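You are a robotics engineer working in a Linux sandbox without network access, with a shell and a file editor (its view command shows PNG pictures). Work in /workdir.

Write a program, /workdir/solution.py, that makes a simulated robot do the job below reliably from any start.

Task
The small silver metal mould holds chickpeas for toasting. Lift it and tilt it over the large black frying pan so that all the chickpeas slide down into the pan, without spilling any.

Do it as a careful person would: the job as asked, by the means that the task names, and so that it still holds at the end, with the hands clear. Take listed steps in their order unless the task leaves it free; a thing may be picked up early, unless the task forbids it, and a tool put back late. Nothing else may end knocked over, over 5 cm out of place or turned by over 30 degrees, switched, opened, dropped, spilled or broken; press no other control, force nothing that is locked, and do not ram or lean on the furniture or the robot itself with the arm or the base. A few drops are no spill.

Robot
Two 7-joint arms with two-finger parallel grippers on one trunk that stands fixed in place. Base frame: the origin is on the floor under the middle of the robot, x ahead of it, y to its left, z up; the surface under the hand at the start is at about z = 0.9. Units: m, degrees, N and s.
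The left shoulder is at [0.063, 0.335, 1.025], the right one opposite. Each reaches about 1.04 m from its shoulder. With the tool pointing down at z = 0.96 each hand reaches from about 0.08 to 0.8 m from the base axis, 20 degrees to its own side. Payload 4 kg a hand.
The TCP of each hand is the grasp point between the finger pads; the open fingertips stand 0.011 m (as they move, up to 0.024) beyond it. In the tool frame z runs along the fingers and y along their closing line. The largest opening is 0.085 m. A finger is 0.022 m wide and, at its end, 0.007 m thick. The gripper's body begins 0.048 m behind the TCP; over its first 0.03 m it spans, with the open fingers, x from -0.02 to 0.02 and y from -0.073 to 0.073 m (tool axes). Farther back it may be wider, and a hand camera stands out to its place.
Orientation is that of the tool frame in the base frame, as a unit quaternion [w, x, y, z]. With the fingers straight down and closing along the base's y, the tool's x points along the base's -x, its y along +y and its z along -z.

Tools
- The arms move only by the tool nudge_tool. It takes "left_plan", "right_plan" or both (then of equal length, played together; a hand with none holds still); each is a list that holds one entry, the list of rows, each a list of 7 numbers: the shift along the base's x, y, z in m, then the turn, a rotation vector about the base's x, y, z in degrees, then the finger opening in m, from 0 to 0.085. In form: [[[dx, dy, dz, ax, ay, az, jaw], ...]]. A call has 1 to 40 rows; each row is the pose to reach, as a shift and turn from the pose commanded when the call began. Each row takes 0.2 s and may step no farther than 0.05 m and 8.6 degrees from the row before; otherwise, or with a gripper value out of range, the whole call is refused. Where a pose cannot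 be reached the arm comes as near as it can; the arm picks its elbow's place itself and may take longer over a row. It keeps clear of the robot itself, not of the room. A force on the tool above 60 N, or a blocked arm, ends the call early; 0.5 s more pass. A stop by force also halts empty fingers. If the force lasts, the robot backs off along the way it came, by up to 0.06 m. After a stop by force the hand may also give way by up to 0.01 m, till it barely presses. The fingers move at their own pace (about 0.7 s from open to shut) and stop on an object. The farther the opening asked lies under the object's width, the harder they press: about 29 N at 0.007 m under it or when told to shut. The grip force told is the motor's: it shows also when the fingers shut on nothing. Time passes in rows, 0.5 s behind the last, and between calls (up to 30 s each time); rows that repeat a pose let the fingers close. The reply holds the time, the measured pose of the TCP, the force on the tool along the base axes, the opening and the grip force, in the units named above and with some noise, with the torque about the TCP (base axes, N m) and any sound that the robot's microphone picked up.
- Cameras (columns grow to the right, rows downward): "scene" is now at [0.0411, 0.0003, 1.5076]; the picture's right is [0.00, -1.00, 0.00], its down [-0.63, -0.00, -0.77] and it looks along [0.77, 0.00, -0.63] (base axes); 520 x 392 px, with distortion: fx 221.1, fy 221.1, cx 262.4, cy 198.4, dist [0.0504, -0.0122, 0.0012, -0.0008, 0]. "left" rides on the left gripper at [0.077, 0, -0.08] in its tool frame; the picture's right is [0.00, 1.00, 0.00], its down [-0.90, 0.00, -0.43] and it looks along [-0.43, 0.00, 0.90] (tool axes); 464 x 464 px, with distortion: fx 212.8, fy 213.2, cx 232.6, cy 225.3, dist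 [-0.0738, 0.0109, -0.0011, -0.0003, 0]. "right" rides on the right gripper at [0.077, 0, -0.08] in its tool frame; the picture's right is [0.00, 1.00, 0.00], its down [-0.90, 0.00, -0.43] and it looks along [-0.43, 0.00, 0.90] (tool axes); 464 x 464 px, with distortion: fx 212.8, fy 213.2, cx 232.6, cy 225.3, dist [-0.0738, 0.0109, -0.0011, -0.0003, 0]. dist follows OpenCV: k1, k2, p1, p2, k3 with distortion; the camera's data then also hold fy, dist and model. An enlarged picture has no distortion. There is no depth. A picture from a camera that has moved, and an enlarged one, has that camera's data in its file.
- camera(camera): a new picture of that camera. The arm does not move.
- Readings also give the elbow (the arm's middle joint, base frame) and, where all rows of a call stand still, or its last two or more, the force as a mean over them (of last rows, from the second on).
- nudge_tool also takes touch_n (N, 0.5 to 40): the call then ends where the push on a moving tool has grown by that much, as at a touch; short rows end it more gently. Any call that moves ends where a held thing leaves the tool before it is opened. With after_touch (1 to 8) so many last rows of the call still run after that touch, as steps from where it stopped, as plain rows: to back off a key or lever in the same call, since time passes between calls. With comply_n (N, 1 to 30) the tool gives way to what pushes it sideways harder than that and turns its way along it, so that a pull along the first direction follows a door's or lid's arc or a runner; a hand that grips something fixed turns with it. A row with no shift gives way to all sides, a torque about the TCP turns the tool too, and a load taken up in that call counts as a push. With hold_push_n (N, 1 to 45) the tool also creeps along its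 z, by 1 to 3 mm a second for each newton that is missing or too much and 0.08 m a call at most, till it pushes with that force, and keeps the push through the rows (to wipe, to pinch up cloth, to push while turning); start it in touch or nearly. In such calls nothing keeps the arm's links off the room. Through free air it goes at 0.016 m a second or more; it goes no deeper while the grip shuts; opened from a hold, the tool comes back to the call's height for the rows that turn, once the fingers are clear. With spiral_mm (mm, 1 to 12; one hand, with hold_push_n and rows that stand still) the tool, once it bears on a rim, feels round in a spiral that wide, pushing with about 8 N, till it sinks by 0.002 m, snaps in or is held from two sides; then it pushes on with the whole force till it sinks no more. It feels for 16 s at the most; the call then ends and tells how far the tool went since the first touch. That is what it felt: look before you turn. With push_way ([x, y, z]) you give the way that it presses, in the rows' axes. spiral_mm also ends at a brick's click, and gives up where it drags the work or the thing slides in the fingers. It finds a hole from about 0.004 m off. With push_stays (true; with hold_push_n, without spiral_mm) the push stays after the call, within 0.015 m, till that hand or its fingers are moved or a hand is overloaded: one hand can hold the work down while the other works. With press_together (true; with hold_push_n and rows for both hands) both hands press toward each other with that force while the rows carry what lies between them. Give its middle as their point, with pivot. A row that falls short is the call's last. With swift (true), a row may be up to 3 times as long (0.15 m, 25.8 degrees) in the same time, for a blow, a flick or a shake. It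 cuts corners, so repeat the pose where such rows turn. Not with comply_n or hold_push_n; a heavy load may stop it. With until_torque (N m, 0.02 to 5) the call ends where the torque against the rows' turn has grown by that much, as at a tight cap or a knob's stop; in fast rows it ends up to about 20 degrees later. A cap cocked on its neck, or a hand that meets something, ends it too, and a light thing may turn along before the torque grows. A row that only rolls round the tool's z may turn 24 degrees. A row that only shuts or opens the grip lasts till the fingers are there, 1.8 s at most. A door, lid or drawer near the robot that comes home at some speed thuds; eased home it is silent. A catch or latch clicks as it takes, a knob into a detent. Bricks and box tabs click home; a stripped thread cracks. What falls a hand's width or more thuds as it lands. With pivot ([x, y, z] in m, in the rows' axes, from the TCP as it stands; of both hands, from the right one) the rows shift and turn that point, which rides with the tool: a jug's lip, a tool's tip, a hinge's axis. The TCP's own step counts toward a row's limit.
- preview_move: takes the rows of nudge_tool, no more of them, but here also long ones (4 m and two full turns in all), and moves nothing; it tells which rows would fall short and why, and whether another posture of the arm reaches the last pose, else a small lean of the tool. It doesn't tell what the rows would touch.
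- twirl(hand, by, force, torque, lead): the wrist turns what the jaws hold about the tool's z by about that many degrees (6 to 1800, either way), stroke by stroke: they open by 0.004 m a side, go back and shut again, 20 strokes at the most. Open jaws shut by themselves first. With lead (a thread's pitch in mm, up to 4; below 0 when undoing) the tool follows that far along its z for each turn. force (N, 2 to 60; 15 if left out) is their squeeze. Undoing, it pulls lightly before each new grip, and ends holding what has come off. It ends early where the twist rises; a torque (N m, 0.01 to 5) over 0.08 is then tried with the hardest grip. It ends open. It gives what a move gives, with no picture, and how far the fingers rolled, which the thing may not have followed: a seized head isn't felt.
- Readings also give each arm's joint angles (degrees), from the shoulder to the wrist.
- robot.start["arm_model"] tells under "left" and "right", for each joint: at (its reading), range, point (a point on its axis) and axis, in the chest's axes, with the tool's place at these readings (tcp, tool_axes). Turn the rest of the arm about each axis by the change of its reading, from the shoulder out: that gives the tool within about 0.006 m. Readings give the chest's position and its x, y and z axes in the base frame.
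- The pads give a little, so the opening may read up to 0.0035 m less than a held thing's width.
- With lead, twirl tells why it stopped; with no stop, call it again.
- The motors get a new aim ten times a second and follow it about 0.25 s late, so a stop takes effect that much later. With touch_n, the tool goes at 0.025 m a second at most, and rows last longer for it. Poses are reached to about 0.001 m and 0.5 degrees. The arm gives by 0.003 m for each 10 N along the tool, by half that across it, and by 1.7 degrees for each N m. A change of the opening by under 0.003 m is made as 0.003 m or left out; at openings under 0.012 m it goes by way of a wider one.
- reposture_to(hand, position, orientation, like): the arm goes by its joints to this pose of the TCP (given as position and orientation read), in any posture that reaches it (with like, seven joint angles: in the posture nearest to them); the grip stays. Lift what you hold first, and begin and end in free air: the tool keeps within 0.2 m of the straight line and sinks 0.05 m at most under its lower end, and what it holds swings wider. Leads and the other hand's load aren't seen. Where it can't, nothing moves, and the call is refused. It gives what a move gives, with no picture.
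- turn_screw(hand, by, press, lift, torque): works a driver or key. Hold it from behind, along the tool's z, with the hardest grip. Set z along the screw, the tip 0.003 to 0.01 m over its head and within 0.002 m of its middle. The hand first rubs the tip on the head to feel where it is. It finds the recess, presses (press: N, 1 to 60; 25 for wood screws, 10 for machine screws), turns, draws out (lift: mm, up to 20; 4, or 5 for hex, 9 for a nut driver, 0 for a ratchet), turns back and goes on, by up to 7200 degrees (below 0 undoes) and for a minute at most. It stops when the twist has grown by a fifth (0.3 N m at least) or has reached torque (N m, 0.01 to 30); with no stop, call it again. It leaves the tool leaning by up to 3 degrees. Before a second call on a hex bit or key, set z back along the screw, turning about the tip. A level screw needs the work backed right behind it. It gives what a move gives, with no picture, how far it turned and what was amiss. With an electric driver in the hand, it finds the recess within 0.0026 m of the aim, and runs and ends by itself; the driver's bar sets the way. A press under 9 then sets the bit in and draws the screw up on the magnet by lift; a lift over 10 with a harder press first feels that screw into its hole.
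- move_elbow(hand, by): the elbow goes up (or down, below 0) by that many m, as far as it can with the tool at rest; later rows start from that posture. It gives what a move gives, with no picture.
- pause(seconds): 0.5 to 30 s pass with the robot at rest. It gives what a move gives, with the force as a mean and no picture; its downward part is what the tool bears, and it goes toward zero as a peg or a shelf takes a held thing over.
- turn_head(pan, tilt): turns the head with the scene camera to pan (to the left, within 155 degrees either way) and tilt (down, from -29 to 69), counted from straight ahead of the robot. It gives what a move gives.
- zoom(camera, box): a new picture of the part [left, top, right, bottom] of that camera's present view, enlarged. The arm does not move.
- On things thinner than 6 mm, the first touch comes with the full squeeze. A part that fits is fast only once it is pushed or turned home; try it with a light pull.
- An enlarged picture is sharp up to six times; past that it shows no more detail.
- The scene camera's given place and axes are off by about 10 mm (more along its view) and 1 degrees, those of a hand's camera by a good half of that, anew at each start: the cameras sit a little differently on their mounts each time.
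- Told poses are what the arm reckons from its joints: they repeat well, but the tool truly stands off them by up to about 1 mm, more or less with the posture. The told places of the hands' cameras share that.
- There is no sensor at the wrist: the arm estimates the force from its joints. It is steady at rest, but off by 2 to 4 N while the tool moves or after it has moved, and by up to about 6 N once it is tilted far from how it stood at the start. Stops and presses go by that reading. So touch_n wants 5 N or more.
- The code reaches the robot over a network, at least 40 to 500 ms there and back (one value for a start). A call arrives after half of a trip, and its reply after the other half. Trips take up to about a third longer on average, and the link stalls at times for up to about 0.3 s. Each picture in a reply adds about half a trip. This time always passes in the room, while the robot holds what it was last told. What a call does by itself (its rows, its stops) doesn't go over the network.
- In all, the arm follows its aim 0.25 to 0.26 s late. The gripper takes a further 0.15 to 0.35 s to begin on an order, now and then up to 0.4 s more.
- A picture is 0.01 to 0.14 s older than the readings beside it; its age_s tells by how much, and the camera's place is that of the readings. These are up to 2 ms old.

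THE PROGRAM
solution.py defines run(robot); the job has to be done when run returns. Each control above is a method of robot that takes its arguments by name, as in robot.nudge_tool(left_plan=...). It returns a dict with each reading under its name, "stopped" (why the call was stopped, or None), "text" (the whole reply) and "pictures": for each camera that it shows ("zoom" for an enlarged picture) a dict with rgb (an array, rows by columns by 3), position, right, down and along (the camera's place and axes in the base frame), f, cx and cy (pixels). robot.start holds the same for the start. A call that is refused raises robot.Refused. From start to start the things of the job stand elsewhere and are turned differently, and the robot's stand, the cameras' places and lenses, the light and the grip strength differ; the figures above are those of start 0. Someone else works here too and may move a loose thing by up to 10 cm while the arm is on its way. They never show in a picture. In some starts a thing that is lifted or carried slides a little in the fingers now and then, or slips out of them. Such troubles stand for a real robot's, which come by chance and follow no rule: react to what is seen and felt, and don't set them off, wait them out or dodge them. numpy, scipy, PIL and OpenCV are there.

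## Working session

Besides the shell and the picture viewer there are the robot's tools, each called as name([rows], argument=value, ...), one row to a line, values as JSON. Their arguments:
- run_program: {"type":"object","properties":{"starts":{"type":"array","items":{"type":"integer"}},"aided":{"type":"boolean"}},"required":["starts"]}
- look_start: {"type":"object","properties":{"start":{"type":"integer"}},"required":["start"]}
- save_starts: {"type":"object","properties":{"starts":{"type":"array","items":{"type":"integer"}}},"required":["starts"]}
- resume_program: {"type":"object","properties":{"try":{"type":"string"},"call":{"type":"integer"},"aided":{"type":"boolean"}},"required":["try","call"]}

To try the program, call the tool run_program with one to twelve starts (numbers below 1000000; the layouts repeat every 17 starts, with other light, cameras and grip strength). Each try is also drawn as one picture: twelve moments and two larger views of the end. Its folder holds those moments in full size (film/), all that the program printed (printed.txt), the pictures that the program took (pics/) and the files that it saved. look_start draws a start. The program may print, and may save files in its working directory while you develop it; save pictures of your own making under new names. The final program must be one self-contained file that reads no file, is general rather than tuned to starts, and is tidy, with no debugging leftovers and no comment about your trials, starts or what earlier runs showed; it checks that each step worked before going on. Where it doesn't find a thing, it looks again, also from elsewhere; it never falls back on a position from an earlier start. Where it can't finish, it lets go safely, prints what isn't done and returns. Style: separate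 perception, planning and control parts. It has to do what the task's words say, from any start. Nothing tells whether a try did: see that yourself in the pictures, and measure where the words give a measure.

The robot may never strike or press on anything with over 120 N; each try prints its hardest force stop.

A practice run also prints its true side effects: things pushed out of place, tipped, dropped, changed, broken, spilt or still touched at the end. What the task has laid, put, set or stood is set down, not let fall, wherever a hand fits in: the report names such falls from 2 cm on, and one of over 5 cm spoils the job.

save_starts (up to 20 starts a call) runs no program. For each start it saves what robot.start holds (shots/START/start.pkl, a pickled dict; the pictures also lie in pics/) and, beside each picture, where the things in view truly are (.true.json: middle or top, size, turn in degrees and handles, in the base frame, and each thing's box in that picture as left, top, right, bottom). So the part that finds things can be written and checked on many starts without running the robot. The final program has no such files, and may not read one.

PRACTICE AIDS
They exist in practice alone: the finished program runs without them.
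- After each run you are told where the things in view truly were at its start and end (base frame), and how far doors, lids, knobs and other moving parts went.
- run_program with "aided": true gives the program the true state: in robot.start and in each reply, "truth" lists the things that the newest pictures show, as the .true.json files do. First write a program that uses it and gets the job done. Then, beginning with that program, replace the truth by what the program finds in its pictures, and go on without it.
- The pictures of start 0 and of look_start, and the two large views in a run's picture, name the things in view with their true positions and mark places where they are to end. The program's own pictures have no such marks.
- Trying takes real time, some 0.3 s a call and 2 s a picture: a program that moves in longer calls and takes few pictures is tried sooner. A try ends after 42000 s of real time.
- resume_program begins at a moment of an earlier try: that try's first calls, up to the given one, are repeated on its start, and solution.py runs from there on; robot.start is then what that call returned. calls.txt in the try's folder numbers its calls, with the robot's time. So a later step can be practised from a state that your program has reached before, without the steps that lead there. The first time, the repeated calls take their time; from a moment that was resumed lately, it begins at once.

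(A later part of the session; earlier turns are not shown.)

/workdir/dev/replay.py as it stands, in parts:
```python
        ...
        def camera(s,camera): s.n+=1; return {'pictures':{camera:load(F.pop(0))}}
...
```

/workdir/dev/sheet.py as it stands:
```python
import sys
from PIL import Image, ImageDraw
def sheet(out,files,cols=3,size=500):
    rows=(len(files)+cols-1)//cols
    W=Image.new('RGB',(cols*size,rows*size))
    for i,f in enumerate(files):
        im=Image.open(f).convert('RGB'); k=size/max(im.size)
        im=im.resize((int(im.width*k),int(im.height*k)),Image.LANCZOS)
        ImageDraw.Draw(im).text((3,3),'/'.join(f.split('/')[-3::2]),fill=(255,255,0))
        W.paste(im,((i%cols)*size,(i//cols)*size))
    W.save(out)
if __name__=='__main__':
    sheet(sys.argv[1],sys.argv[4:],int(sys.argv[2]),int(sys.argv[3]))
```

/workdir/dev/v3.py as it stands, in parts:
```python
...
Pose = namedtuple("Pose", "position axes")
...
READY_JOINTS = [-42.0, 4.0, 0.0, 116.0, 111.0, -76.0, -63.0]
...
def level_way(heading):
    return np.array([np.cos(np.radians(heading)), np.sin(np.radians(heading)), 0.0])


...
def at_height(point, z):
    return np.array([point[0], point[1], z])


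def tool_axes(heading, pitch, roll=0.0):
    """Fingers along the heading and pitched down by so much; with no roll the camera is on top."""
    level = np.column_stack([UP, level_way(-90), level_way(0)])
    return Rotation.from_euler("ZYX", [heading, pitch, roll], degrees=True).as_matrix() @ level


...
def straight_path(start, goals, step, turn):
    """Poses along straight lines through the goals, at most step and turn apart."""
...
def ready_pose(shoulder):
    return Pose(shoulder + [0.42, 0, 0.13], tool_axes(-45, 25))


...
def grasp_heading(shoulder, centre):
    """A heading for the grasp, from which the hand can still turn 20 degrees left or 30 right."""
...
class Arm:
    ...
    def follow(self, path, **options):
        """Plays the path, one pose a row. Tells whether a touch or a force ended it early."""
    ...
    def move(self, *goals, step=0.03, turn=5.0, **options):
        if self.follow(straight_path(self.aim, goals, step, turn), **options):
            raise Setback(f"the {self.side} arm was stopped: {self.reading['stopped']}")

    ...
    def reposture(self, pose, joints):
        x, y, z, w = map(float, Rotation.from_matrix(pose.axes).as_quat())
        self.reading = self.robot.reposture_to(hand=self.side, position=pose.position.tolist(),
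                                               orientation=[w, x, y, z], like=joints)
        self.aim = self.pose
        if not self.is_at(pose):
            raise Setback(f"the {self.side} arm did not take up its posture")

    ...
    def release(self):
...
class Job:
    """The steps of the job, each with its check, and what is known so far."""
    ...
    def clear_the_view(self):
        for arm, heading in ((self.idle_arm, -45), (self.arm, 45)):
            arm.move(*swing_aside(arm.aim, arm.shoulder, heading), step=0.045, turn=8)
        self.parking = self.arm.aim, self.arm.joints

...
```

View /tmp/a.png

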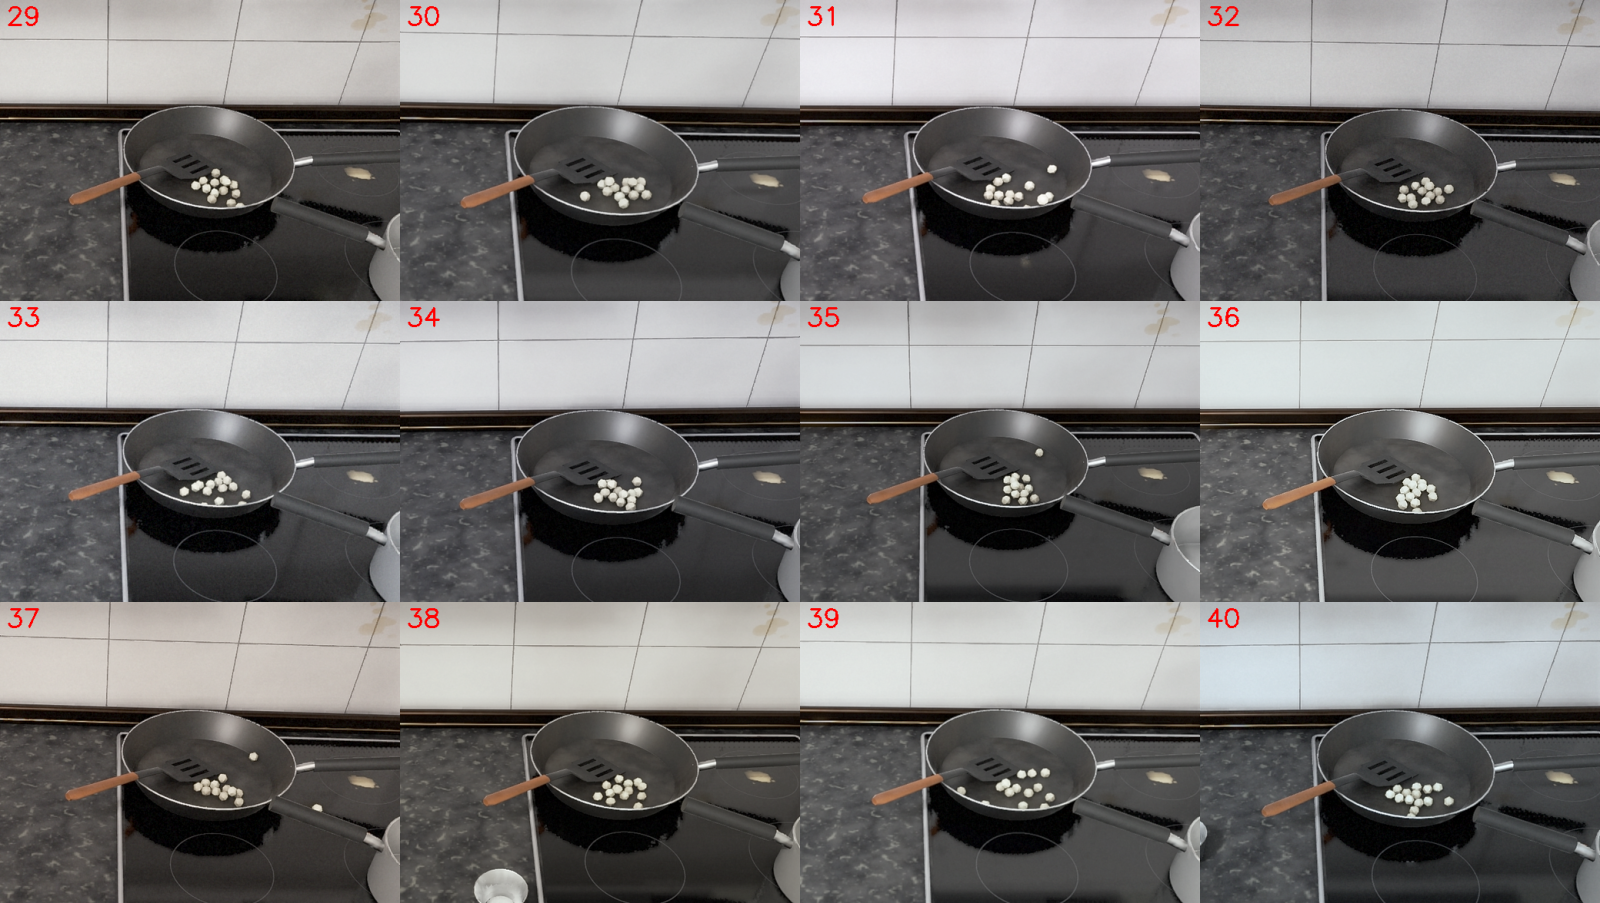

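```bash
cd /workdir && for s in 31 33 36; do sed -n 26,46p runs/020_start$s/calls.txt | awk '{printf "%s:%s%s ",$1,$2,substr($4,1,1)}'; echo; ls runs/020_start$s/pics/*_left.png | xargs -n1 basename | cut -c1-3 | tr '\n' ' '; echo; done; python dev/sheet.py /tmp/a.png 5 320 $(ls runs/020_start31/pics/*_left.png | sed -n 7,11p) $(ls runs/020_start33/pics/*_left.png | sed -n 7,11p) $(ls runs/020_start36/pics/*_left.png | sed -n 7,11p)
```

```text
26:62.9n 27:63.3c 28:69.0n 29:69.4c 30:74.9n 31:77.8n 32:79.9n 33:86.6n 34:87.0c 35:89.8n 36:92.8n 37:94.5n 38:95.8n 39:98.3n 40:98.7c 41:100.3n 42:101.6n 43:102.7n 44:104.5n 45:104.9c 46:109.3n 
000 012 015 017 020 022 031 034 037 044 052 058 060 063 065 068 072 080 
26:54.6n 27:57.1n 28:57.4c 29:61.1n 30:61.4c 31:66.0n 32:66.2c 33:71.6n 34:74.3n 35:76.4n 36:83.1n 37:83.4c 38:86.4n 39:90.0n 40:91.5n 41:92.7n 42:95.5n 43:95.8c 44:97.2n 45:98.3n 46:99.2n 
000 012 015 017 020 022 035 038 040 048 056 
26:56.2n 27:56.5c 28:61.7n 29:62.0c 30:67.6n 31:70.8n 32:72.7n 33:79.2n 34:79.5c 35:82.1n 36:86.8n 37:88.2n 38:90.4n 39:91.6n 40:92.9n 41:95.2n 42:95.4c 43:96.7n 44:97.9n 45:98.8n 46:102.1n 
000 012 015 017 020 022 031 034 037 045 055 
```

View /tmp/a.png

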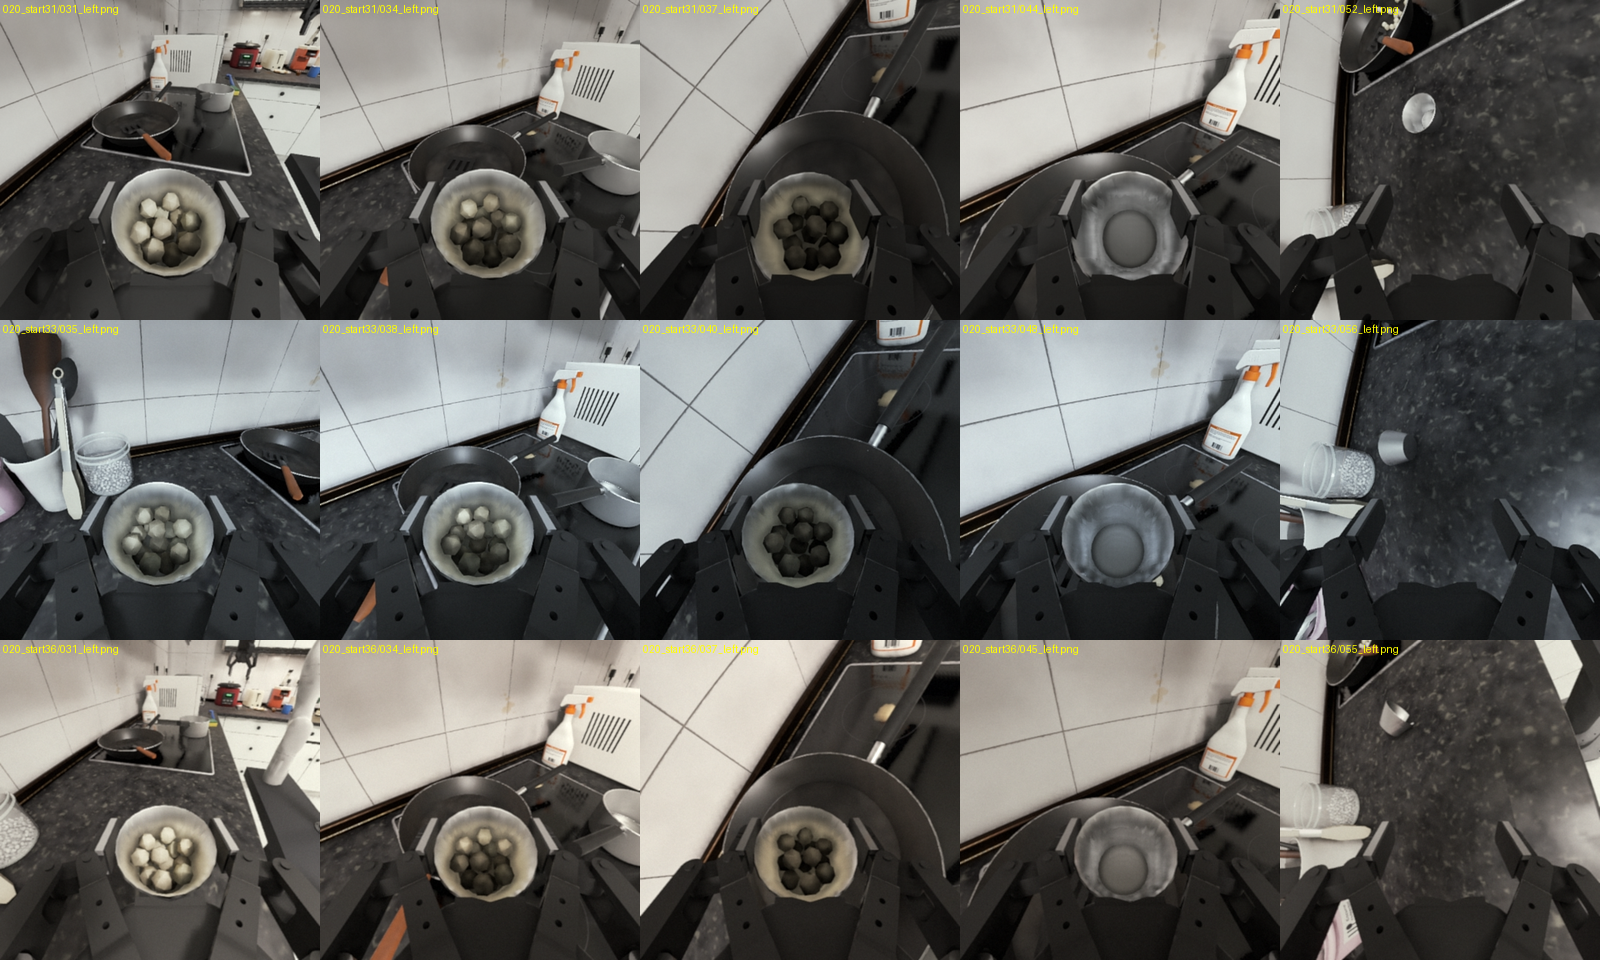

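```bash
cd /workdir && ls dev; cat runs/008_start2/solution.py | tail -45; head -c 2500 runs/008_start2/printed.txt; echo; head -c 1500 runs/007_start5/printed.txt
```

```text
base.py
collect1.py
collect2.py
ends.py
film.py
geo.py
griptest.py
griptest2.py
kin.py
logs.py
perc.py
pourtest.py
replay.py
rows8.py
sheet.py
spread.py
t1.py
t2.py
t3.py
t4.py
t5.py
t6.py
t7.py
t8.py
v1.py
v2.py
v3.py
        pic=r['pictures'][cam if box is None else 'zoom']
        T={t['name']:t for t in r['truth']}; s.T.update(T)
        s.log.append(dict(label=label,cam=cam,pic=pic,pose=s.pose(),truth={k:v for k,v in s.T.items() if 'moves' not in v}))
        m=T.get('flan mould'); p=T.get('large frying pan')
        if m:
            P,R=s.pose(); v=R.T@(np.array(m['centre'])-P)*1000; s.brief.append((label,f"{label[:5]}:{s.last['left_finger_gap']*1000:.1f}/{v[0]:.0f},{v[2]:.0f}/{m['tilt']}")); print(label,'mould',m['centre'],m['yaw'],m['tilt'],'in tool',np.round(R.T@(np.array(m['centre'])-P),3),'pan',p and p['centre'])
        return pic
    def mould(s): return np.array([*s.T['flan mould']['centre'][:2],GZ])
    def pan(s): return np.array(s.T['large frying pan']['centre'])+[0.015,0.098,0]
def pix(c,P):
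    Q=np.array([c['right'],c['down'],c['along']])@(P-c['position']); return np.array([c['cx'],c['cy']])+c['f']*Q[:2]/Q[2]
def box(c,P,h):
    H,W=c['rgb'].shape[:2]; hw=np.array([h,h*H/W]); u=np.clip(pix(c,P),hw,[W,H]-hw); return [*(u-hw),*(u+hw)]

import sys
def run(robot):
    a=A(robot); K=Kin(robot.start,'left'); sh=K.pt[1]
    def T(): return [t for t in a.last['truth'] if t['name']=='flan mould'][0]
    p,R=a.pose('right'); c=np.array([.06,-.33,0]); az=np.degrees(np.arctan2(*(p-c)[1::-1]))
    a.path([(c+M@(p-c),M@R) for M in [Rot.from_euler('z',(-45-az)*t,degrees=True).as_matrix() for t in np.linspace(0,1,15)[1:]]],h='right')
    S=(sh+[.42,0,.13],tool(-45,25)); q0,e=K.ik(*S,[-42,4,0,116,111,-76,-63],rest=np.zeros(7))
    a.last=robot.reposture_to(hand='left',position=list(map(float,S[0])),orientation=quat_of(S[1]),like=list(map(float,q0)))
    a.last={**a.last,**robot.camera(camera='scene')}; a.last={**a.last,**robot.camera(camera='left')}
    home=np.array(T()['centre']); out=[]
    V=[(30,.945,0,15),(20,.945,3,15),(0,.945,6,15),(0,.943,5,7),(0,.945,4,30),(30,.945,5,15)]
    rng=np.random.default_rng(int(home[0]*1e4)); V=[V[i] for k in range(6) for i in rng.permutation(6)]
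    for f,z,dep,pit in V:
        t=T()
        if t['tilt']>10: out.append('TIPPED'); break
        m=np.array([*t['centre'][:2],z]); az=np.degrees(np.arctan2(*(m-sh)[1::-1]))
        for d in range(25,120,5):
            if np.linalg.norm(m-0.31*tool(az-d,15)[:,2]-sh)>.33: break
        h=az-d+15; h-=(h-t['yaw']-f)%60; R=tool(h,pit); hd=tool(h,0)[:,2]; m=m+hd*dep/1000
        a.jaw['left']=.085
        a.go(m-.075*hd+[0,0,.06],R); a.go(m-.075*hd,R,step=.03); a.go(m,R,step=.02)
        a.jaw['left']=.055; a.path([(m,R)]*2); tr=[]
        def note():
            P,Q=a.pose(); t=T(); v=Q.T@(np.array(t['centre'])-P)*1000; tr.append(f"{a.last['left_finger_gap']*1000:.0f}/{v[0]:.0f},{v[2]:.0f}"); return a.last['stopped'] is None
        note(); F=a.last['left_gripper_force']; up=np.r_[home[:2],z]+hd*dep/1000
        for p,Q in[(m+[0,0,.06],R),(up+[.1,-.15,.12],tool(h+20,pit)),(up+[.1,-.15,.12],tool(h+20,pit+10,25)),(up+[0,0,.1],R),(up+[0,0,.004],R)]:
            a.go(p,Q,step=.025,turn=5)
            if not note(): tr.append('LOST '+str(a.last['stopped'])[:20]); break
        out.append(f"{f} {z} {dep} {pit} | {F:.0f}N "+' '.join(tr)+f" t{T()['tilt']}")
        a.jaw['left']=.085; a.path([a.pose()]*2); p,Q=a.pose(); a.go(p-.075*hd+[0,0,.01],Q)
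    open('out.txt','w').write('\n'.join(out)+'\n')

0.944 0.05 30 44N 76/-20,6 76/-20,6 76/-20,5 76/-21,5 76/-21,6 76/-21,5 t2
0.948 0.05 0 44N 66/-23,8 50/-73,50 LOST t0
0.944 0.062 0 17N 66/-19,5 66/-19,5 66/-20,6 66/-20,6 66/-20,6 66/-20,6 t3
0.948 0.062 30 44N 76/-23,7 76/-23,7 76/-22,8 76/-23,7 76/-23,7 76/-23,7 t1
0.948 0.062 0 16N 66/-24,7 61/-71,59 LOST t0
0.944 0.05 0 44N 66/-19,6 66/-19,6 66/-20,6 66/-21,6 66/-20,6 66/-20,5 t5
0.944 0.062 30 44N 76/-19,6 76/-18,6 75/-19,5 75/-20,5 75/-19,4 75/-19,4 t3
0.948 0.05 30 44N 76/-23,7 76/-23,7 76/-23,8 76/-23,7 76/-23,7 76/-23,7 t0
0.944 0.05 0 43N 66/-19,6 66/-34,19 66/-33,19 66/-34,19 66/-33,19 66/-31,8 t0
0.948 0.05 0 44N 66/-22,7 65/-23,7 50/-94,98 LOST t76
TIPPED
```

```bash
cd /workdir && cat runs/008_start2/out.txt | sort | cut -c1-110; echo; cat runs/008_start11/out.txt | sort | cut -c1-110 | head -24
```

```text
0 0.943 5 7 | 33N 66/-19,-2 66/-20,-2 65/-20,-2 65/-20,-3 65/-20,-2 65/-21,-2 t7
0 0.943 5 7 | 33N 66/-19,-3 66/-19,-3 66/-19,-4 66/-19,-3 66/-19,-4 66/-19,-4 t0
0 0.945 4 30 | 33N 66/-19,8 55/-45,82 LOST stopped in row 3 (le t0
0 0.945 6 15 | 33N 66/-22,-0 66/-21,0 66/-22,0 66/-21,-0 66/-21,-0 66/-22,-0 t3
0 0.945 6 15 | 33N 66/-22,0 66/-42,20 55/-66,75 LOST stopped in row 1 (le t0
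20 0.945 3 15 | 37N 74/-21,3 74/-20,2 74/-21,3 74/-21,2 74/-21,2 73/-21,2 t1
20 0.945 3 15 | 37N 74/-21,3 74/-21,3 74/-21,3 74/-21,3 74/-20,3 74/-21,2 t1
30 0.945 0 15 | 36N 76/-20,7 76/-20,7 76/-20,6 76/-20,7 75/-20,5 75/-20,5 t3
30 0.945 0 15 | 37N 76/-21,6 75/-21,5 75/-21,5 75/-21,5 75/-21,5 74/-22,3 t5
30 0.945 5 15 | 37N 76/-22,1 76/-22,1 76/-22,2 76/-21,1 76/-21,1 76/-21,2 t0
TIPPED

0 0.943 5 7 | 22N 66/-19,-2 55/-73,50 LOST stopped in row 3 (le t0
0 0.943 5 7 | 22N 66/-19,-2 66/-19,-2 66/-19,-2 66/-18,-3 66/-18,-3 66/-18,-3 t0
0 0.943 5 7 | 22N 66/-20,-2 66/-20,-3 66/-21,-2 66/-20,-2 66/-21,-2 66/-20,-2 t3
0 0.945 4 30 | 22N 66/-20,7 55/-47,81 LOST stopped in row 3 (le t0
0 0.945 4 30 | 22N 66/-20,7 66/-20,7 66/-20,7 66/-20,7 66/-21,6 66/-20,6 t6
0 0.945 4 30 | 22N 66/-20,7 66/-20,8 66/-20,8 66/-20,8 66/-20,8 66/-21,7 t0
0 0.945 6 15 | 21N 66/-22,-1 66/-22,-1 66/-22,-1 66/-22,-1 66/-24,-1 66/-23,-2 t4
0 0.945 6 15 | 22N 66/-22,-0 55/-65,68 LOST stopped in row 3 (le t1
0 0.945 6 15 | 23N 66/-21,0 66/-21,0 66/-22,0 66/-22,0 66/-22,0 66/-22,1 t3
20 0.945 3 15 | 24N 74/-21,3 74/-21,3 74/-21,3 74/-21,3 74/-21,3 74/-21,2 t1
20 0.945 3 15 | 24N 74/-21,3 74/-21,3 74/-21,3 74/-21,3 74/-21,3 74/-21,3 t0
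20 0.945 3 15 | 24N 74/-21,3 74/-21,3 74/-21,4 74/-21,3 74/-22,4 74/-21,3 t0
30 0.945 0 15 | 23N 76/-20,6 76/-20,6 76/-19,5 75/-20,4 75/-20,4 75/-21,3 t4
30 0.945 0 15 | 24N 76/-20,7 76/-20,6 76/-20,7 76/-20,7 75/-19,5 75/-21,6 t3
30 0.945 0 15 | 24N 76/-21,4 76/-20,4 76/-21,3 76/-21,3 76/-21,4 76/-20,3 t1
30 0.945 5 15 | 24N 76/-21,1 76/-21,0 76/-21,0 76/-22,0 76/-20,0 76/-21,0 t0
30 0.945 5 15 | 24N 76/-21,2 76/-21,2 75/-22,2 75/-21,1 75/-22,2 75/-21,1 t1
30 0.945 5 15 | 24N 76/-22,2 76/-22,2 76/-22,0 76/-22,-0 76/-23,1 76/-22,1 t3
TIPPED
```

```bash
cd /workdir && cat > dev/holdtest_tail.py <<'E'

V={'A':(30,.945,2,None),'B':(30,.945,2,.0015),'C':(0,.930,2,None),'D':(0,.930,2,.0015),'E':(30,.930,2,None),'F':(30,.930,2,.0015),'G':(30,.938,10,None),'H':(0,.938,13,None)}
REPS=3
def run(robot):
    global LEAST_HELD_GAP
    LEAST_HELD_GAP=-1
    job=Job(robot); job.clear_the_view(); arm=job.arm
    def T(name='flan mould'):
        t=[t for t in arm.reading['truth'] if t['name']==name]
        if not t: arm.reading={**arm.reading,**robot.camera(camera='scene')}; t=[t for t in arm.reading['truth'] if t['name']==name]
        return t[0]
    pan=np.array([t for t in robot.start['truth'] if t['name']=='large frying pan'][0]['centre'])
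    arm.reposture(ready_pose(arm.shoulder),READY_JOINTS)
    mid=np.array([pan[0]-.21,pan[1]+.5,0]); rng=np.random.default_rng(int(T()['centre'][0]*1e4)); out=open('out.txt','w')
    try:
      for key in [k for _ in range(REPS) for k in rng.permutation(list(V))]:
        f,z,dep,light=V[key]; t=T()
        if t['tilt']>10: out.write('TIPPED\n'); break
        h=grasp_heading(arm.shoulder,np.array(t['centre']))+25; h-=(h-t['yaw']-f)%60+rng.uniform(-3,3)
        m=np.array([*t['centre'][:2],z])+level_way(h)*dep/1000; R=tool_axes(h,15); hd=level_way(h)
        arm.move(Pose(m-.075*hd+[0,0,.07],R),Pose(m-.075*hd,R),Pose(m,R),step=.025,turn=7)
        arm.jaw=.059 if z>.94 else .045; arm.follow([arm.aim]*3)
        if light:
            g=arm.gap; arm.jaw=g+.006; arm.follow([arm.aim]*2); arm.jaw=g-light; arm.follow([arm.aim]*3)
        F=arm.reading['left_gripper_force']; tr=[]
        def note():
            t=T(); P=arm.pose; v=P.axes.T@(np.array(t['centre'])-P.position)*1000; hh=np.degrees(np.arctan2(P.axes[1,2],P.axes[0,2]))
            tr.append(f"{arm.gap*1000:.1f}/{v[0]:.0f},{v[2]:.0f}/{(hh-t['yaw']-f+30)%60-30:.0f}"); return np.linalg.norm(v)<55
        note(); h0=grasp_heading(arm.shoulder,at_height(mid,.945)); ok=True
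        W=[Pose(m+[0,0,.05],R)]+[Pose(at_height(mid,z+.05)+[.05*a,.09*b,0],tool_axes(h0+15*b,15)) for a,b in [(1,1),(1,-1),(-1,1),(-1,-1)]*2]+[Pose(at_height(mid,z+.002),tool_axes(h0,15))]
        for w in W:
            st=arm.follow(straight_path(arm.aim,[w],.02,4))
            if not note() or st: tr.append('LOST'); break
        out.write(f"{key} {F:.0f}N "+' '.join(tr)+f" t{T()['tilt']}\n"); out.flush()
        arm.release(); p=arm.aim; arm.move(Pose(p.position-.075*at_height(p.axes[:,2],0)+[0,0,.02],p.axes))
    except Setback as e: out.write(f'END {e}\n')
    out.close()
E
cat dev/v3.py dev/holdtest_tail.py > solution.py
```

```text
(no output)
```

run_program(starts=[2,11,20,22,33,36], aided=true)

```text
start 2: the program ran to its end; ended at 796 s after 352 calls; force stops 0; side effects: flanera is still touched; picture: runs/021_start2/film.png
truly, at the start (base frame, m): flan mould middle [0.526, 0.39, 0.924], turned -162.0 degrees; large frying pan middle [0.787, -0.283, 0.951], turned -98.0 degrees; oven function knob middle [0.362, -0.223, 0.8], turned to 0.0 degrees (shut 0.0, open 180.0); dishwasher delay button middle [0.338, 0.176, 0.783], slid to -0.0 (shut 0.0, open 0.002); dishwasher half load button middle [0.338, 0.139, 0.783], slid to -0.0 (shut 0.0, open 0.002); oven temperature knob middle [0.362, -0.293, 0.8], turned to 0.0 degrees (shut 0.0, open 275.0)
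truly, at the end (base frame, m): flan mould middle [0.629, 0.13, 0.989], turned 128.0 degrees; large frying pan middle [0.787, -0.283, 0.951], turned -98.0 degrees; slotted turner middle [0.735, -0.075, 0.951], turned -49.0 degrees; sponge middle [0.41, -0.75, 0.916]; salt jar middle [0.888, 0.367, 0.959], turned -90.0 degrees; dishwasher half load button middle [0.338, 0.139, 0.783], slid to -0.0 (shut 0.0, open 0.002); dishwasher delay button middle [0.338, 0.176, 0.783], slid to -0.0 (shut 0.0, open 0.002); tongs arm middle [0.826, 0.439, 0.996], turned to 0.2 degrees (shut 0.0, open 18.0); dishwasher start button middle [0.338, 0.041, 0.783], slid to -0.0 (shut 0.0, open 0.002); kitchen tongs middle [0.854, 0.432, 1.02], turned 167.0 degrees; saucepan middle [0.551, -0.402, 0.967], turned 75.0 degrees; front right ring knob middle [0.362, -0.58, 0.8], turned to 0.0 degrees (shut 0.0, open 240.0); back right ring knob middle [0.362, -0.511, 0.8], turned to 0.0 degrees (shut 0.0, open 240.0); nylon serving spoon middle [0.89, 0.457, 1.044], turned -53.0 degrees; microwave door middle [0.528, -0.934, 1.051], turned to 0.0 degrees (shut 0.0, open 100.0); dishwasher quick button middle [0.338, 0.373, 0.783], slid to -0.0 (shut 0.0, open 0.002)
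truly, parts that move: oven function knob turns from 0 (shut) to 180 (open) degrees: 0 at the start, 0 to 0 on the way, 0 at the end; dishwasher delay button slides from 0 (shut) to 2 (open) mm: -0 at the start, -0 to -0 on the way, -0 at the end; dishwasher half load button slides from 0 (shut) to 2 (open) mm: -0 at the start, -0 to -0 on the way, -0 at the end; oven temperature knob turns from 0 (shut) to 275 (open) degrees: 0 at the start, 0 to 0 on the way, 0 at the end; front right ring knob turns from 0 (shut) to 240 (open) degrees: 0 at the start, 0 to 0 on the way, 0 at the end; back right ring knob turns from 0 (shut) to 240 (open) degrees: 0 at the start, 0 to 0 on the way, 0 at the end; microwave door turns from 0 (shut) to 100 (open) degrees: 0 at the start, 0 to 0 on the way, 0 at the end; back left ring knob turns from 0 (shut) to 240 (open) degrees: 0 at the start, 0 to 0 on the way, 0 at the end

start 11: the program ran to its end; ended at 28 s after 4 calls; force stops 0; side effects: none; picture: runs/021_start11/film.png
truly, at the start (base frame, m): flan mould middle [0.61, 0.135, 0.924], turned 4.0 degrees; large frying pan middle [0.787, -0.283, 0.951], turned -98.0 degrees; saucepan middle [0.551, -0.402, 0.967], turned 75.0 degrees; oven function knob middle [0.362, -0.223, 0.8], turned to 0.0 degrees (shut 0.0, open 180.0)
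truly, at the end (base frame, m): flan mould middle [0.61, 0.135, 0.924], turned 4.0 degrees; large frying pan middle [0.787, -0.283, 0.951], turned -98.0 degrees; dishwasher delay button middle [0.338, 0.176, 0.783], slid to -0.0 (shut 0.0, open 0.002); dishwasher half load button middle [0.338, 0.139, 0.783], slid to -0.0 (shut 0.0, open 0.002); dishwasher start button middle [0.338, 0.041, 0.783], slid to -0.0 (shut 0.0, open 0.002); dishwasher quick button middle [0.338, 0.373, 0.783], slid to -0.0 (shut 0.0, open 0.002); slotted turner middle [0.735, -0.075, 0.951], turned -49.0 degrees; dishwasher intensive button middle [0.338, 0.405, 0.783], slid to -0.0 (shut 0.0, open 0.002); tongs arm middle [0.826, 0.439, 0.996], turned to 0.2 degrees (shut 0.0, open 18.0); kitchen tongs middle [0.854, 0.432, 1.02], turned 167.0 degrees; dishwasher auto button middle [0.338, 0.437, 0.783], slid to -0.0 (shut 0.0, open 0.002); salt jar middle [0.888, 0.367, 0.959], turned -90.0 degrees; sponge middle [0.41, -0.75, 0.916]; saucepan middle [0.551, -0.402, 0.967], turned 75.0 degrees; dishwasher eco button middle [0.338, 0.469, 0.783], slid to -0.0 (shut 0.0, open 0.002); nylon scraper middle [0.841, 0.509, 1.011], turned 73.0 degrees
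truly, parts that move: oven function knob turns from 0 (shut) to 180 (open) degrees: 0 at the start, 0 to 0 on the way, 0 at the end; front right ring knob turns from 0 (shut) to 240 (open) degrees: 0 at the start, 0 to 0 on the way, 0 at the end; tongs arm turns from 0 (shut) to 18 (open) degrees: 0.2 at the start, 0.2 to 0.2 on the way, 0.2 at the end; dishwasher quick button slides from 0 (shut) to 2 (open) mm: -0 at the start, -0 to -0 on the way, -0 at the end; dishwasher intensive button slides from 0 (shut) to 2 (open) mm: -0 at the start, -0 to -0 on the way, -0 at the end; dishwasher auto button slides from 0 (shut) to 2 (open) mm: -0 at the start, -0 to -0 on the way, -0 at the end; dishwasher eco button slides from 0 (shut) to 2 (open) mm: -0 at the start, -0 to -0 on the way, -0 at the end; dishwasher delay button slides from 0 (shut) to 2 (open) mm: -0 at the start, -0 to -0 on the way, -0 at the end

start 20: the program ran to its end; ended at 588 s after 221 calls; force stops 0; side effects: flanera is still touched; picture: runs/021_start20/film.png
truly, at the start (base frame, m): flan mould middle [0.44, 0.217, 0.924], turned -99.0 degrees; large frying pan middle [0.837, -0.283, 0.951], turned -98.0 degrees; oven function knob middle [0.412, -0.223, 0.8], turned to 0.0 degrees (shut 0.0, open 180.0); dishwasher half load button middle [0.388, 0.139, 0.783], slid to -0.0 (shut 0.0, open 0.002); dishwasher delay button middle [0.388, 0.176, 0.783], slid to -0.0 (shut 0.0, open 0.002); dishwasher start button middle [0.388, 0.041, 0.783], slid to -0.0 (shut 0.0, open 0.002); oven temperature knob middle [0.412, -0.293, 0.8], turned to 0.0 degrees (shut 0.0, open 275.0)
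truly, at the end (base frame, m): flan mould middle [0.623, 0.221, 0.928], turned 19.0 degrees; large frying pan middle [0.837, -0.283, 0.951], turned -98.0 degrees; dishwasher delay button middle [0.388, 0.176, 0.783], slid to -0.0 (shut 0.0, open 0.002); dishwasher half load button middle [0.388, 0.139, 0.783], slid to -0.0 (shut 0.0, open 0.002); dishwasher quick button middle [0.388, 0.373, 0.783], slid to -0.0 (shut 0.0, open 0.002); tongs arm middle [0.876, 0.439, 0.996], turned to 0.2 degrees (shut 0.0, open 18.0); dishwasher start button middle [0.388, 0.041, 0.783], slid to -0.0 (shut 0.0, open 0.002); salt jar middle [0.938, 0.367, 0.959], turned -90.0 degrees; kitchen tongs middle [0.904, 0.432, 1.02], turned 167.0 degrees; dishwasher intensive button middle [0.388, 0.405, 0.783], slid to -0.0 (shut 0.0, open 0.002); dishwasher auto button middle [0.388, 0.437, 0.783], slid to -0.0 (shut 0.0, open 0.002); slotted turner middle [0.785, -0.075, 0.951], turned -49.0 degrees; sponge middle [0.46, -0.75, 0.916]; dishwasher eco button middle [0.388, 0.469, 0.783], slid to -0.0 (shut 0.0, open 0.002); utensil crock middle [0.915, 0.493, 0.97], turned -90.0 degrees; nylon scraper middle [0.891, 0.509, 1.011], turned 73.0 degrees
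truly, parts that move: oven function knob turns from 0 (shut) to 180 (open) degrees: 0 at the start, 0 to 0 on the way, 0 at the end; dishwasher half load button slides from 0 (shut) to 2 (open) mm: -0 at the start, -0 to -0 on the way, -0 at the end; dishwasher delay button slides from 0 (shut) to 2 (open) mm: -0 at the start, -0 to -0 on the way, -0 at the end; dishwasher start button slides from 0 (shut) to 2 (open) mm: -0 at the start, -0 to -0 on the way, -0 at the end; oven temperature knob turns from 0 (shut) to 275 (open) degrees: 0 at the start, 0 to 0 on the way, 0 at the end; front right ring knob turns from 0 (shut) to 240 (open) degrees: 0 at the start, 0 to 0 on the way, 0 at the end; back right ring knob turns from 0 (shut) to 240 (open) degrees: 0 at the start, 0 to 0 on the way, 0 at the end; back left ring knob turns from 0 (shut) to 240 (open) degrees: 0 at the start, 0 to 0 on the way, 0 at the end

start 22: the program ran to its end; ended at 370 s after 163 calls; force stops 0; side effects: flanera is still touched; picture: runs/021_start22/film.png
truly, at the start (base frame, m): flan mould middle [0.497, 0.347, 0.924], turned 130.0 degrees; large frying pan middle [0.787, -0.283, 0.951], turned -98.0 degrees; oven function knob middle [0.362, -0.223, 0.8], turned to 0.0 degrees (shut 0.0, open 180.0); dishwasher delay button middle [0.338, 0.176, 0.783], slid to -0.0 (shut 0.0, open 0.002); dishwasher half load button middle [0.338, 0.139, 0.783], slid to -0.0 (shut 0.0, open 0.002); oven temperature knob middle [0.362, -0.293, 0.8], turned to 0.0 degrees (shut 0.0, open 275.0); saucepan middle [0.551, -0.402, 0.967], turned 75.0 degrees; dishwasher start button middle [0.338, 0.041, 0.783], slid to -0.0 (shut 0.0, open 0.002)
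truly, at the end (base frame, m): flan mould middle [0.574, 0.224, 0.928], turned -117.0 degrees; large frying pan middle [0.787, -0.283, 0.951], turned -98.0 degrees; dishwasher delay button middle [0.338, 0.176, 0.783], slid to -0.0 (shut 0.0, open 0.002); dishwasher half load button middle [0.338, 0.139, 0.783], slid to -0.0 (shut 0.0, open 0.002); dishwasher quick button middle [0.338, 0.373, 0.783], slid to -0.0 (shut 0.0, open 0.002); tongs arm middle [0.826, 0.439, 0.996], turned to 0.2 degrees (shut 0.0, open 18.0); dishwasher start button middle [0.338, 0.041, 0.783], slid to -0.0 (shut 0.0, open 0.002); salt jar middle [0.888, 0.367, 0.959], turned -90.0 degrees; kitchen tongs middle [0.854, 0.432, 1.02], turned 167.0 degrees; dishwasher intensive button middle [0.338, 0.405, 0.783], slid to -0.0 (shut 0.0, open 0.002); sponge middle [0.41, -0.75, 0.916]; dishwasher auto button middle [0.338, 0.437, 0.783], slid to -0.0 (shut 0.0, open 0.002); slotted turner middle [0.735, -0.075, 0.951], turned -49.0 degrees; saucepan middle [0.551, -0.402, 0.967], turned 75.0 degrees; dishwasher eco button middle [0.338, 0.469, 0.783], slid to -0.0 (shut 0.0, open 0.002); utensil crock middle [0.865, 0.493, 0.97], turned -90.0 degrees
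truly, parts that move: oven function knob turns from 0 (shut) to 180 (open) degrees: 0 at the start, 0 to 0 on the way, 0 at the end; dishwasher delay button slides from 0 (shut) to 2 (open) mm: -0 at the start, -0 to -0 on the way, -0 at the end; dishwasher half load button slides from 0 (shut) to 2 (open) mm: -0 at the start, -0 to -0 on the way, -0 at the end; oven temperature knob turns from 0 (shut) to 275 (open) degrees: 0 at the start, 0 to 0 on the way, 0 at the end; dishwasher start button slides from 0 (shut) to 2 (open) mm: -0 at the start, -0 to -0 on the way, -0 at the end; front right ring knob turns from 0 (shut) to 240 (open) degrees: 0 at the start, 0 to 0 on the way, 0 at the end; back right ring knob turns from 0 (shut) to 240 (open) degrees: 0 at the start, 0 to 0 on the way, 0 at the end; back left ring knob turns from 0 (shut) to 240 (open) degrees: 0 at the start, 0 to 0 on the way, 0 at the end

start 33: the program ran to its end; ended at 388 s after 157 calls; force stops 0; side effects: flanera is still touched; picture: runs/021_start33/film.png
truly, at the start (base frame, m): flan mould middle [0.659, 0.317, 0.924], turned -168.0 degrees; large frying pan middle [0.837, -0.283, 0.951], turned -98.0 degrees; oven function knob middle [0.412, -0.223, 0.8], turned to 0.0 degrees (shut 0.0, open 180.0); dishwasher power button middle [0.388, 0.513, 0.783], slid to -0.0 (shut 0.0, open 0.002); oven temperature knob middle [0.412, -0.293, 0.8], turned to 0.0 degrees (shut 0.0, open 275.0)
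truly, at the end (base frame, m): flan mould middle [0.627, 0.21, 0.932], turned 18.0 degrees; large frying pan middle [0.837, -0.283, 0.951], turned -98.0 degrees; dishwasher delay button middle [0.388, 0.176, 0.783], slid to -0.0 (shut 0.0, open 0.002); dishwasher half load button middle [0.388, 0.139, 0.783], slid to -0.0 (shut 0.0, open 0.002); dishwasher quick button middle [0.388, 0.373, 0.783], slid to -0.0 (shut 0.0, open 0.002); dishwasher start button middle [0.388, 0.041, 0.783], slid to -0.0 (shut 0.0, open 0.002); tongs arm middle [0.876, 0.439, 0.996], turned to 0.2 degrees (shut 0.0, open 18.0); salt jar middle [0.938, 0.367, 0.959], turned -90.0 degrees; dishwasher intensive button middle [0.388, 0.405, 0.783], slid to -0.0 (shut 0.0, open 0.002); kitchen tongs middle [0.904, 0.432, 1.02], turned 167.0 degrees; dishwasher auto button middle [0.388, 0.437, 0.783], slid to -0.0 (shut 0.0, open 0.002); sponge middle [0.46, -0.75, 0.916]; slotted turner middle [0.785, -0.075, 0.951], turned -49.0 degrees; dishwasher eco button middle [0.388, 0.469, 0.783], slid to -0.0 (shut 0.0, open 0.002); utensil crock middle [0.915, 0.493, 0.97], turned -90.0 degrees; nylon scraper middle [0.891, 0.509, 1.011], turned 73.0 degrees
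truly, parts that move: oven function knob turns from 0 (shut) to 180 (open) degrees: 0 at the start, 0 to 0 on the way, 0 at the end; dishwasher power button slides from 0 (shut) to 2 (open) mm: -0 at the start, -0 to -0 on the way, -0 at the end; oven temperature knob turns from 0 (shut) to 275 (open) degrees: 0 at the start, 0 to 0 on the way, 0 at the end; front right ring knob turns from 0 (shut) to 240 (open) degrees: 0 at the start, 0 to 0 on the way, 0 at the end; back right ring knob turns from 0 (shut) to 240 (open) degrees: 0 at the start, 0 to 0 on the way, 0 at the end; back left ring knob turns from 0 (shut) to 240 (open) degrees: 0 at the start, 0 to 0 on the way, 0 at the end; dishwasher eco button slides from 0 (shut) to 2 (open) mm: -0 at the start, -0 to -0 on the way, -0 at the end; dishwasher quick button slides from 0 (shut) to 2 (open) mm: -0 at the start, -0 to -0 on the way, -0 at the end

start 36: the program ran to its end; ended at 850 s after 357 calls; force stops 0; side effects: none; picture: runs/021_start36/film.png
truly, at the start (base frame, m): flan mould middle [0.526, 0.39, 0.924], turned -162.0 degrees; large frying pan middle [0.787, -0.283, 0.951], turned -98.0 degrees; oven function knob middle [0.362, -0.223, 0.8], turned to 0.0 degrees (shut 0.0, open 180.0); dishwasher delay button middle [0.338, 0.176, 0.783], slid to -0.0 (shut 0.0, open 0.002); dishwasher half load button middle [0.338, 0.139, 0.783], slid to -0.0 (shut 0.0, open 0.002); oven temperature knob middle [0.362, -0.293, 0.8], turned to 0.0 degrees (shut 0.0, open 275.0); dishwasher start button middle [0.338, 0.041, 0.783], slid to -0.0 (shut 0.0, open 0.002)
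truly, at the end (base frame, m): flan mould middle [0.575, 0.216, 0.924], turned -101.0 degrees; large frying pan middle [0.787, -0.283, 0.951], turned -98.0 degrees; dishwasher quick button middle [0.338, 0.373, 0.783], slid to -0.0 (shut 0.0, open 0.002); dishwasher delay button middle [0.338, 0.176, 0.783], slid to -0.0 (shut 0.0, open 0.002); dishwasher intensive button middle [0.338, 0.405, 0.783], slid to -0.0 (shut 0.0, open 0.002); dishwasher half load button middle [0.338, 0.139, 0.783], slid to -0.0 (shut 0.0, open 0.002); dishwasher auto button middle [0.338, 0.437, 0.783], slid to -0.0 (shut 0.0, open 0.002); dishwasher eco button middle [0.338, 0.469, 0.783], slid to -0.0 (shut 0.0, open 0.002); tongs arm middle [0.826, 0.439, 0.996], turned to 0.2 degrees (shut 0.0, open 18.0); sponge middle [0.41, -0.75, 0.916]; kitchen tongs middle [0.854, 0.432, 1.02], turned 167.0 degrees; dishwasher power button middle [0.338, 0.513, 0.783], slid to -0.0 (shut 0.0, open 0.002); dishwasher start button middle [0.338, 0.041, 0.783], slid to -0.0 (shut 0.0, open 0.002); salt jar middle [0.888, 0.367, 0.959], turned -90.0 degrees; saucepan middle [0.551, -0.402, 0.967], turned 75.0 degrees; nylon scraper middle [0.841, 0.509, 1.011], turned 73.0 degrees
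truly, parts that move: oven function knob turns from 0 (shut) to 180 (open) degrees: 0 at the start, 0 to 0 on the way, 0 at the end; dishwasher delay button slides from 0 (shut) to 2 (open) mm: -0 at the start, -0 to -0 on the way, -0 at the end; dishwasher half load button slides from 0 (shut) to 2 (open) mm: -0 at the start, -0 to -0 on the way, -0 at the end; oven temperature knob turns from 0 (shut) to 275 (open) degrees: 0 at the start, 0 to 0 on the way, 0 at the end; dishwasher start button slides from 0 (shut) to 2 (open) mm: -0 at the start, -0 to -0 on the way, -0 at the end; front right ring knob turns from 0 (shut) to 240 (open) degrees: 0 at the start, 0 to 0 on the way, 0 at the end; back right ring knob turns from 0 (shut) to 240 (open) degrees: 0 at the start, 0 to 0 on the way, 0 at the end; microwave door turns from 0 (shut) to 100 (open) degrees: 0 at the start, 0 to 0 on the way, 0 at the end
```

```bash
cd /workdir && cp dev/v3.py solution.py; wc -l runs/021_start*/out.txt; tail -qn1 runs/021_start*/out.txt | cut -c1-60; sort runs/021_start36/out.txt | cut -c1-200
```

```text
    1 runs/021_start11/out.txt
   24 runs/021_start2/out.txt
   15 runs/021_start20/out.txt
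   11 runs/021_start22/out.txt
   11 runs/021_start33/out.txt
   24 runs/021_start36/out.txt
   86 total
END the left arm falls short of its pose
END the left arm falls short of its pose
END the left arm falls short of its pose
END the left arm falls short of its pose
END the left arm falls short of its pose
E 21N 72.4/-7,-1/2 72.4/-6,-0/2 72.4/-6,-0/2 72.4/-6,-1/2 72
A 21N 75.7/-21,3/-2 75.7/-21,3/-2 75.7/-20,3/-2 75.1/-21,2/-6 74.0/-22,1/-11 74.0/-21,1/-11 73.3/-21,0/-14 73.3/-21,1/-14 69.2/-23,-2/-24 69.2/-23,-2/-24 68.9/-24,-4/-25 t3
A 21N 75.7/-21,4/-1 75.7/-20,4/-1 75.7/-20,4/-1 75.7/-20,4/-1 75.7/-20,4/-1 75.7/-21,5/-1 75.7/-21,4/-1 75.7/-20,4/-2 75.7/-20,4/-1 75.7/-20,4/-1 75.7/-21,4/-1 t0
A 21N 75.7/-21,5/0 75.7/-21,5/0 75.7/-21,4/0 75.7/-20,4/0 75.7/-20,4/0 75.7/-21,4/0 75.7/-20,4/0 75.7/-21,4/0 75.7/-20,4/0 75.1/-21,3/4 75.1/-22,3/4 t2
B 2N 75.7/-21,3/-0 75.7/-21,4/-0 75.7/-20,2/-1 75.7/-20,3/0 75.7/-20,2/-1 75.7/-21,4/-1 75.7/-20,4/-0 75.7/-20,3/-1 75.7/-20,3/-1 75.7/-20,3/-1 75.7/-20,3/-1 t0
B 2N 75.7/-21,3/-0 75.7/-21,4/-0 75.7/-21,3/0 75.7/-21,4/-0 75.7/-21,4/0 75.7/-20,4/0 75.7/-21,3/0 75.7/-21,3/0 75.7/-21,3/0 75.7/-21,4/0 75.7/-20,3/0 t0
B 2N 75.7/-21,3/2 75.7/-21,2/2 75.7/-20,3/2 75.7/-20,2/1 75.7/-20,3/2 75.7/-20,3/2 75.7/-20,3/2 75.7/-20,3/1 75.7/-21,2/2 75.7/-20,3/2 75.7/-20,3/2 t0
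C 19N 64.4/-6,-1/-1 64.4/-10,-4/1 63.9/-10,-4/1 63.9/-10,-3/1 63.9/-10,-4/1 63.9/-9,-4/0 63.9/-10,-4/0 62.1/-4,-3/0 62.1/-4,-4/-0 58.0/5,-3/0 55.3/12,-3/0 t8
C 20N 63.9/-6,1/1 63.9/-5,-0/1 63.9/-6,0/0 62.1/-1,-1/0 62.1/-1,-1/0 62.1/-2,-1/0 62.1/-2,-0/0 62.1/-2,-1/0 62.1/-3,-1/0 62.1/-2,-1/0 60.0/2,-2/-0 t5
C 20N 64.4/-6,-1/-1 64.4/-6,-1/-1 64.4/-5,-0/-1 64.4/-6,-0/-1 64.4/-6,-0/-1 64.4/-6,-1/-1 64.4/-6,-0/-1 64.4/-6,-1/-1 64.4/-5,-0/-1 64.4/-6,-0/-1 64.4/-6,0/-1 t0
D 1N 63.9/-6,-0/-1 63.9/-8,-2/-1 63.9/-8,-2/-2 63.9/-7,-2/-2 63.9/-7,-3/-2 63.9/-7,-2/-2 63.9/-7,-2/-2 63.9/-7,-2/-2 63.6/-8,-3/-1 63.2/-7,3/0 63.6/-4,10/0 t2
D 1N 64.4/-7,-1/-1 64.4/-7,-3/-1 64.4/-8,-3/-2 64.4/-9,-2/-2 64.4/-8,-3/-1 64.4/-8,-3/-1 64.4/-9,-3/-1 64.4/-8,-3/-2 64.4/-8,-3/-1 64.4/-8,-3/-1 63.9/-7,-2/-1 t3
D 2N 63.9/-6,0/-2 63.9/-7,-1/-2 63.9/-7,-0/-2 63.9/-7,-0/-2 63.9/-7,-1/-2 63.9/-7,-1/-2 63.9/-8,-1/-2 63.9/-6,-1/-2 63.9/-7,-1/-2 63.9/-7,-0/-2 63.9/-7,-1/-2 t3
E 21N 72.4/-7,-1/2 72.4/-6,-0/2 72.4/-6,-0/2 72.4/-6,-1/2 72.4/-6,-1/2 70.4/-2,-1/4 68.3/1,-0/7 66.8/4,0/9 66.5/3,-0/9 66.5/4,-0/9 66.5/4,0/9 t2
E 21N 72.4/-7,-1/4 72.4/-6,-1/3 72.4/-6,-0/4 72.4/-6,0/4 68.9/-0,0/8 68.9/-1,0/8 68.9/-0,1/8 68.9/0,1/8 68.9/-0,0/8 68.9/-0,0/8 68.9/-0,-0/8 t2
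E 21N 72.8/-7,-1/2 72.8/-7,-1/2 72.8/-7,-1/2 72.8/-6,-1/2 72.8/-7,-1/2 72.8/-7,-1/2 72.8/-7,-1/2 72.8/-7,-1/2 72.8/-7,-1/2 72.8/-7,-1/2 70.7/-3,-1/4 t1
F 2N 72.4/-6,-0/-1 72.4/-5,-1/-0 72.4/-6,-0/0 72.4/-6,-1/0 72.4/-6,-1/0 72.4/-5,-0/0 71.6/-4,3/-4 71.6/-4,3/-4 71.2/-6,7/-11 71.2/-5,7/-11 71.2/-6,7/-11 t0
F 2N 72.4/-6,1/0 71.2/-4,5/4 71.2/-4,4/4 71.2/-3,4/4 71.2/-4,4/4 71.2/-4,4/4 71.2/-4,5/4 71.2/-4,5/4 71.2/-4,5/4 71.2/-4,5/4 71.2/-4,4/4 t1
F 2N 72.8/-6,0/-1 72.8/-7,-1/-1 72.8/-6,-1/-1 72.8/-6,0/-1 72.1/-5,1/-3 72.1/-5,2/-6 72.1/-5,2/-6 72.1/-5,2/-6 72.1/-5,1/-6 71.6/-7,6/-12 71.6/-6,7/-13 t0
G 20N 75.1/-16,-7/-1 75.1/-15,-6/-1 75.1/-16,-6/-1 75.1/-17,-6/-1 75.1/-17,-7/-4 75.1/-17,-7/-4 75.1/-16,-8/-4 75.1/-16,-8/-4 74.8/-17,-7/-8 74.8/-16,-7/-8 74.0/-17,-6/-13 t5
G 21N 75.1/-17,-5/0 75.1/-16,-6/0 75.1/-17,-6/0 75.1/-16,-5/-0 75.1/-17,-6/-0 75.1/-16,-6/0 75.1/-16,-6/0 75.1/-16,-7/1 75.1/-17,-7/1 75.1/-17,-8/4 75.1/-17,-7/4 t3
G 21N 75.1/-17,-7/-3 75.1/-16,-7/-3 75.1/-18,-7/-4 74.8/-18,-7/-6 74.8/-18,-8/-5 74.8/-18,-7/-6 74.5/-18,-7/-9 72.8/-18,-5/-18 72.8/-18,-5/-17 70.7/-17,-4/-21 70.4/-18,-4/-21 t7
H 21N 65.6/-15,-4/1 65.6/-15,-4/1 65.3/-11,-4/0 65.3/-11,-4/0 65.3/-10,-4/-0 65.6/-8,-2/0 65.6/-6,-2/-0 65.6/-6,-1/0 65.6/-6,-1/-0 65.6/-6,-1/-1 65.6/-6,-2/-1 t10
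H 21N 65.6/-16,-4/1 65.3/-12,-4/1 65.3/-11,-4/0 65.3/-9,-3/0 65.3/-8,-2/0 66.0/-6,-2/0 66.0/-6,-2/0 66.0/-6,-2/0 66.0/-6,-2/0 66.0/-6,-2/0 66.0/-6,-2/0 t14
H 21N 66.0/-15,-4/-2 66.0/-14,-4/-2 65.3/-15,-4/-1 65.3/-15,-4/-1 65.3/-15,-5/-1 64.8/-14,-3/-1 64.4/-15,-3/-1 64.4/-14,-3/0 64.4/-15,-2/0 64.4/-15,-1/-1 64.4/-14,-1/0 t11
```

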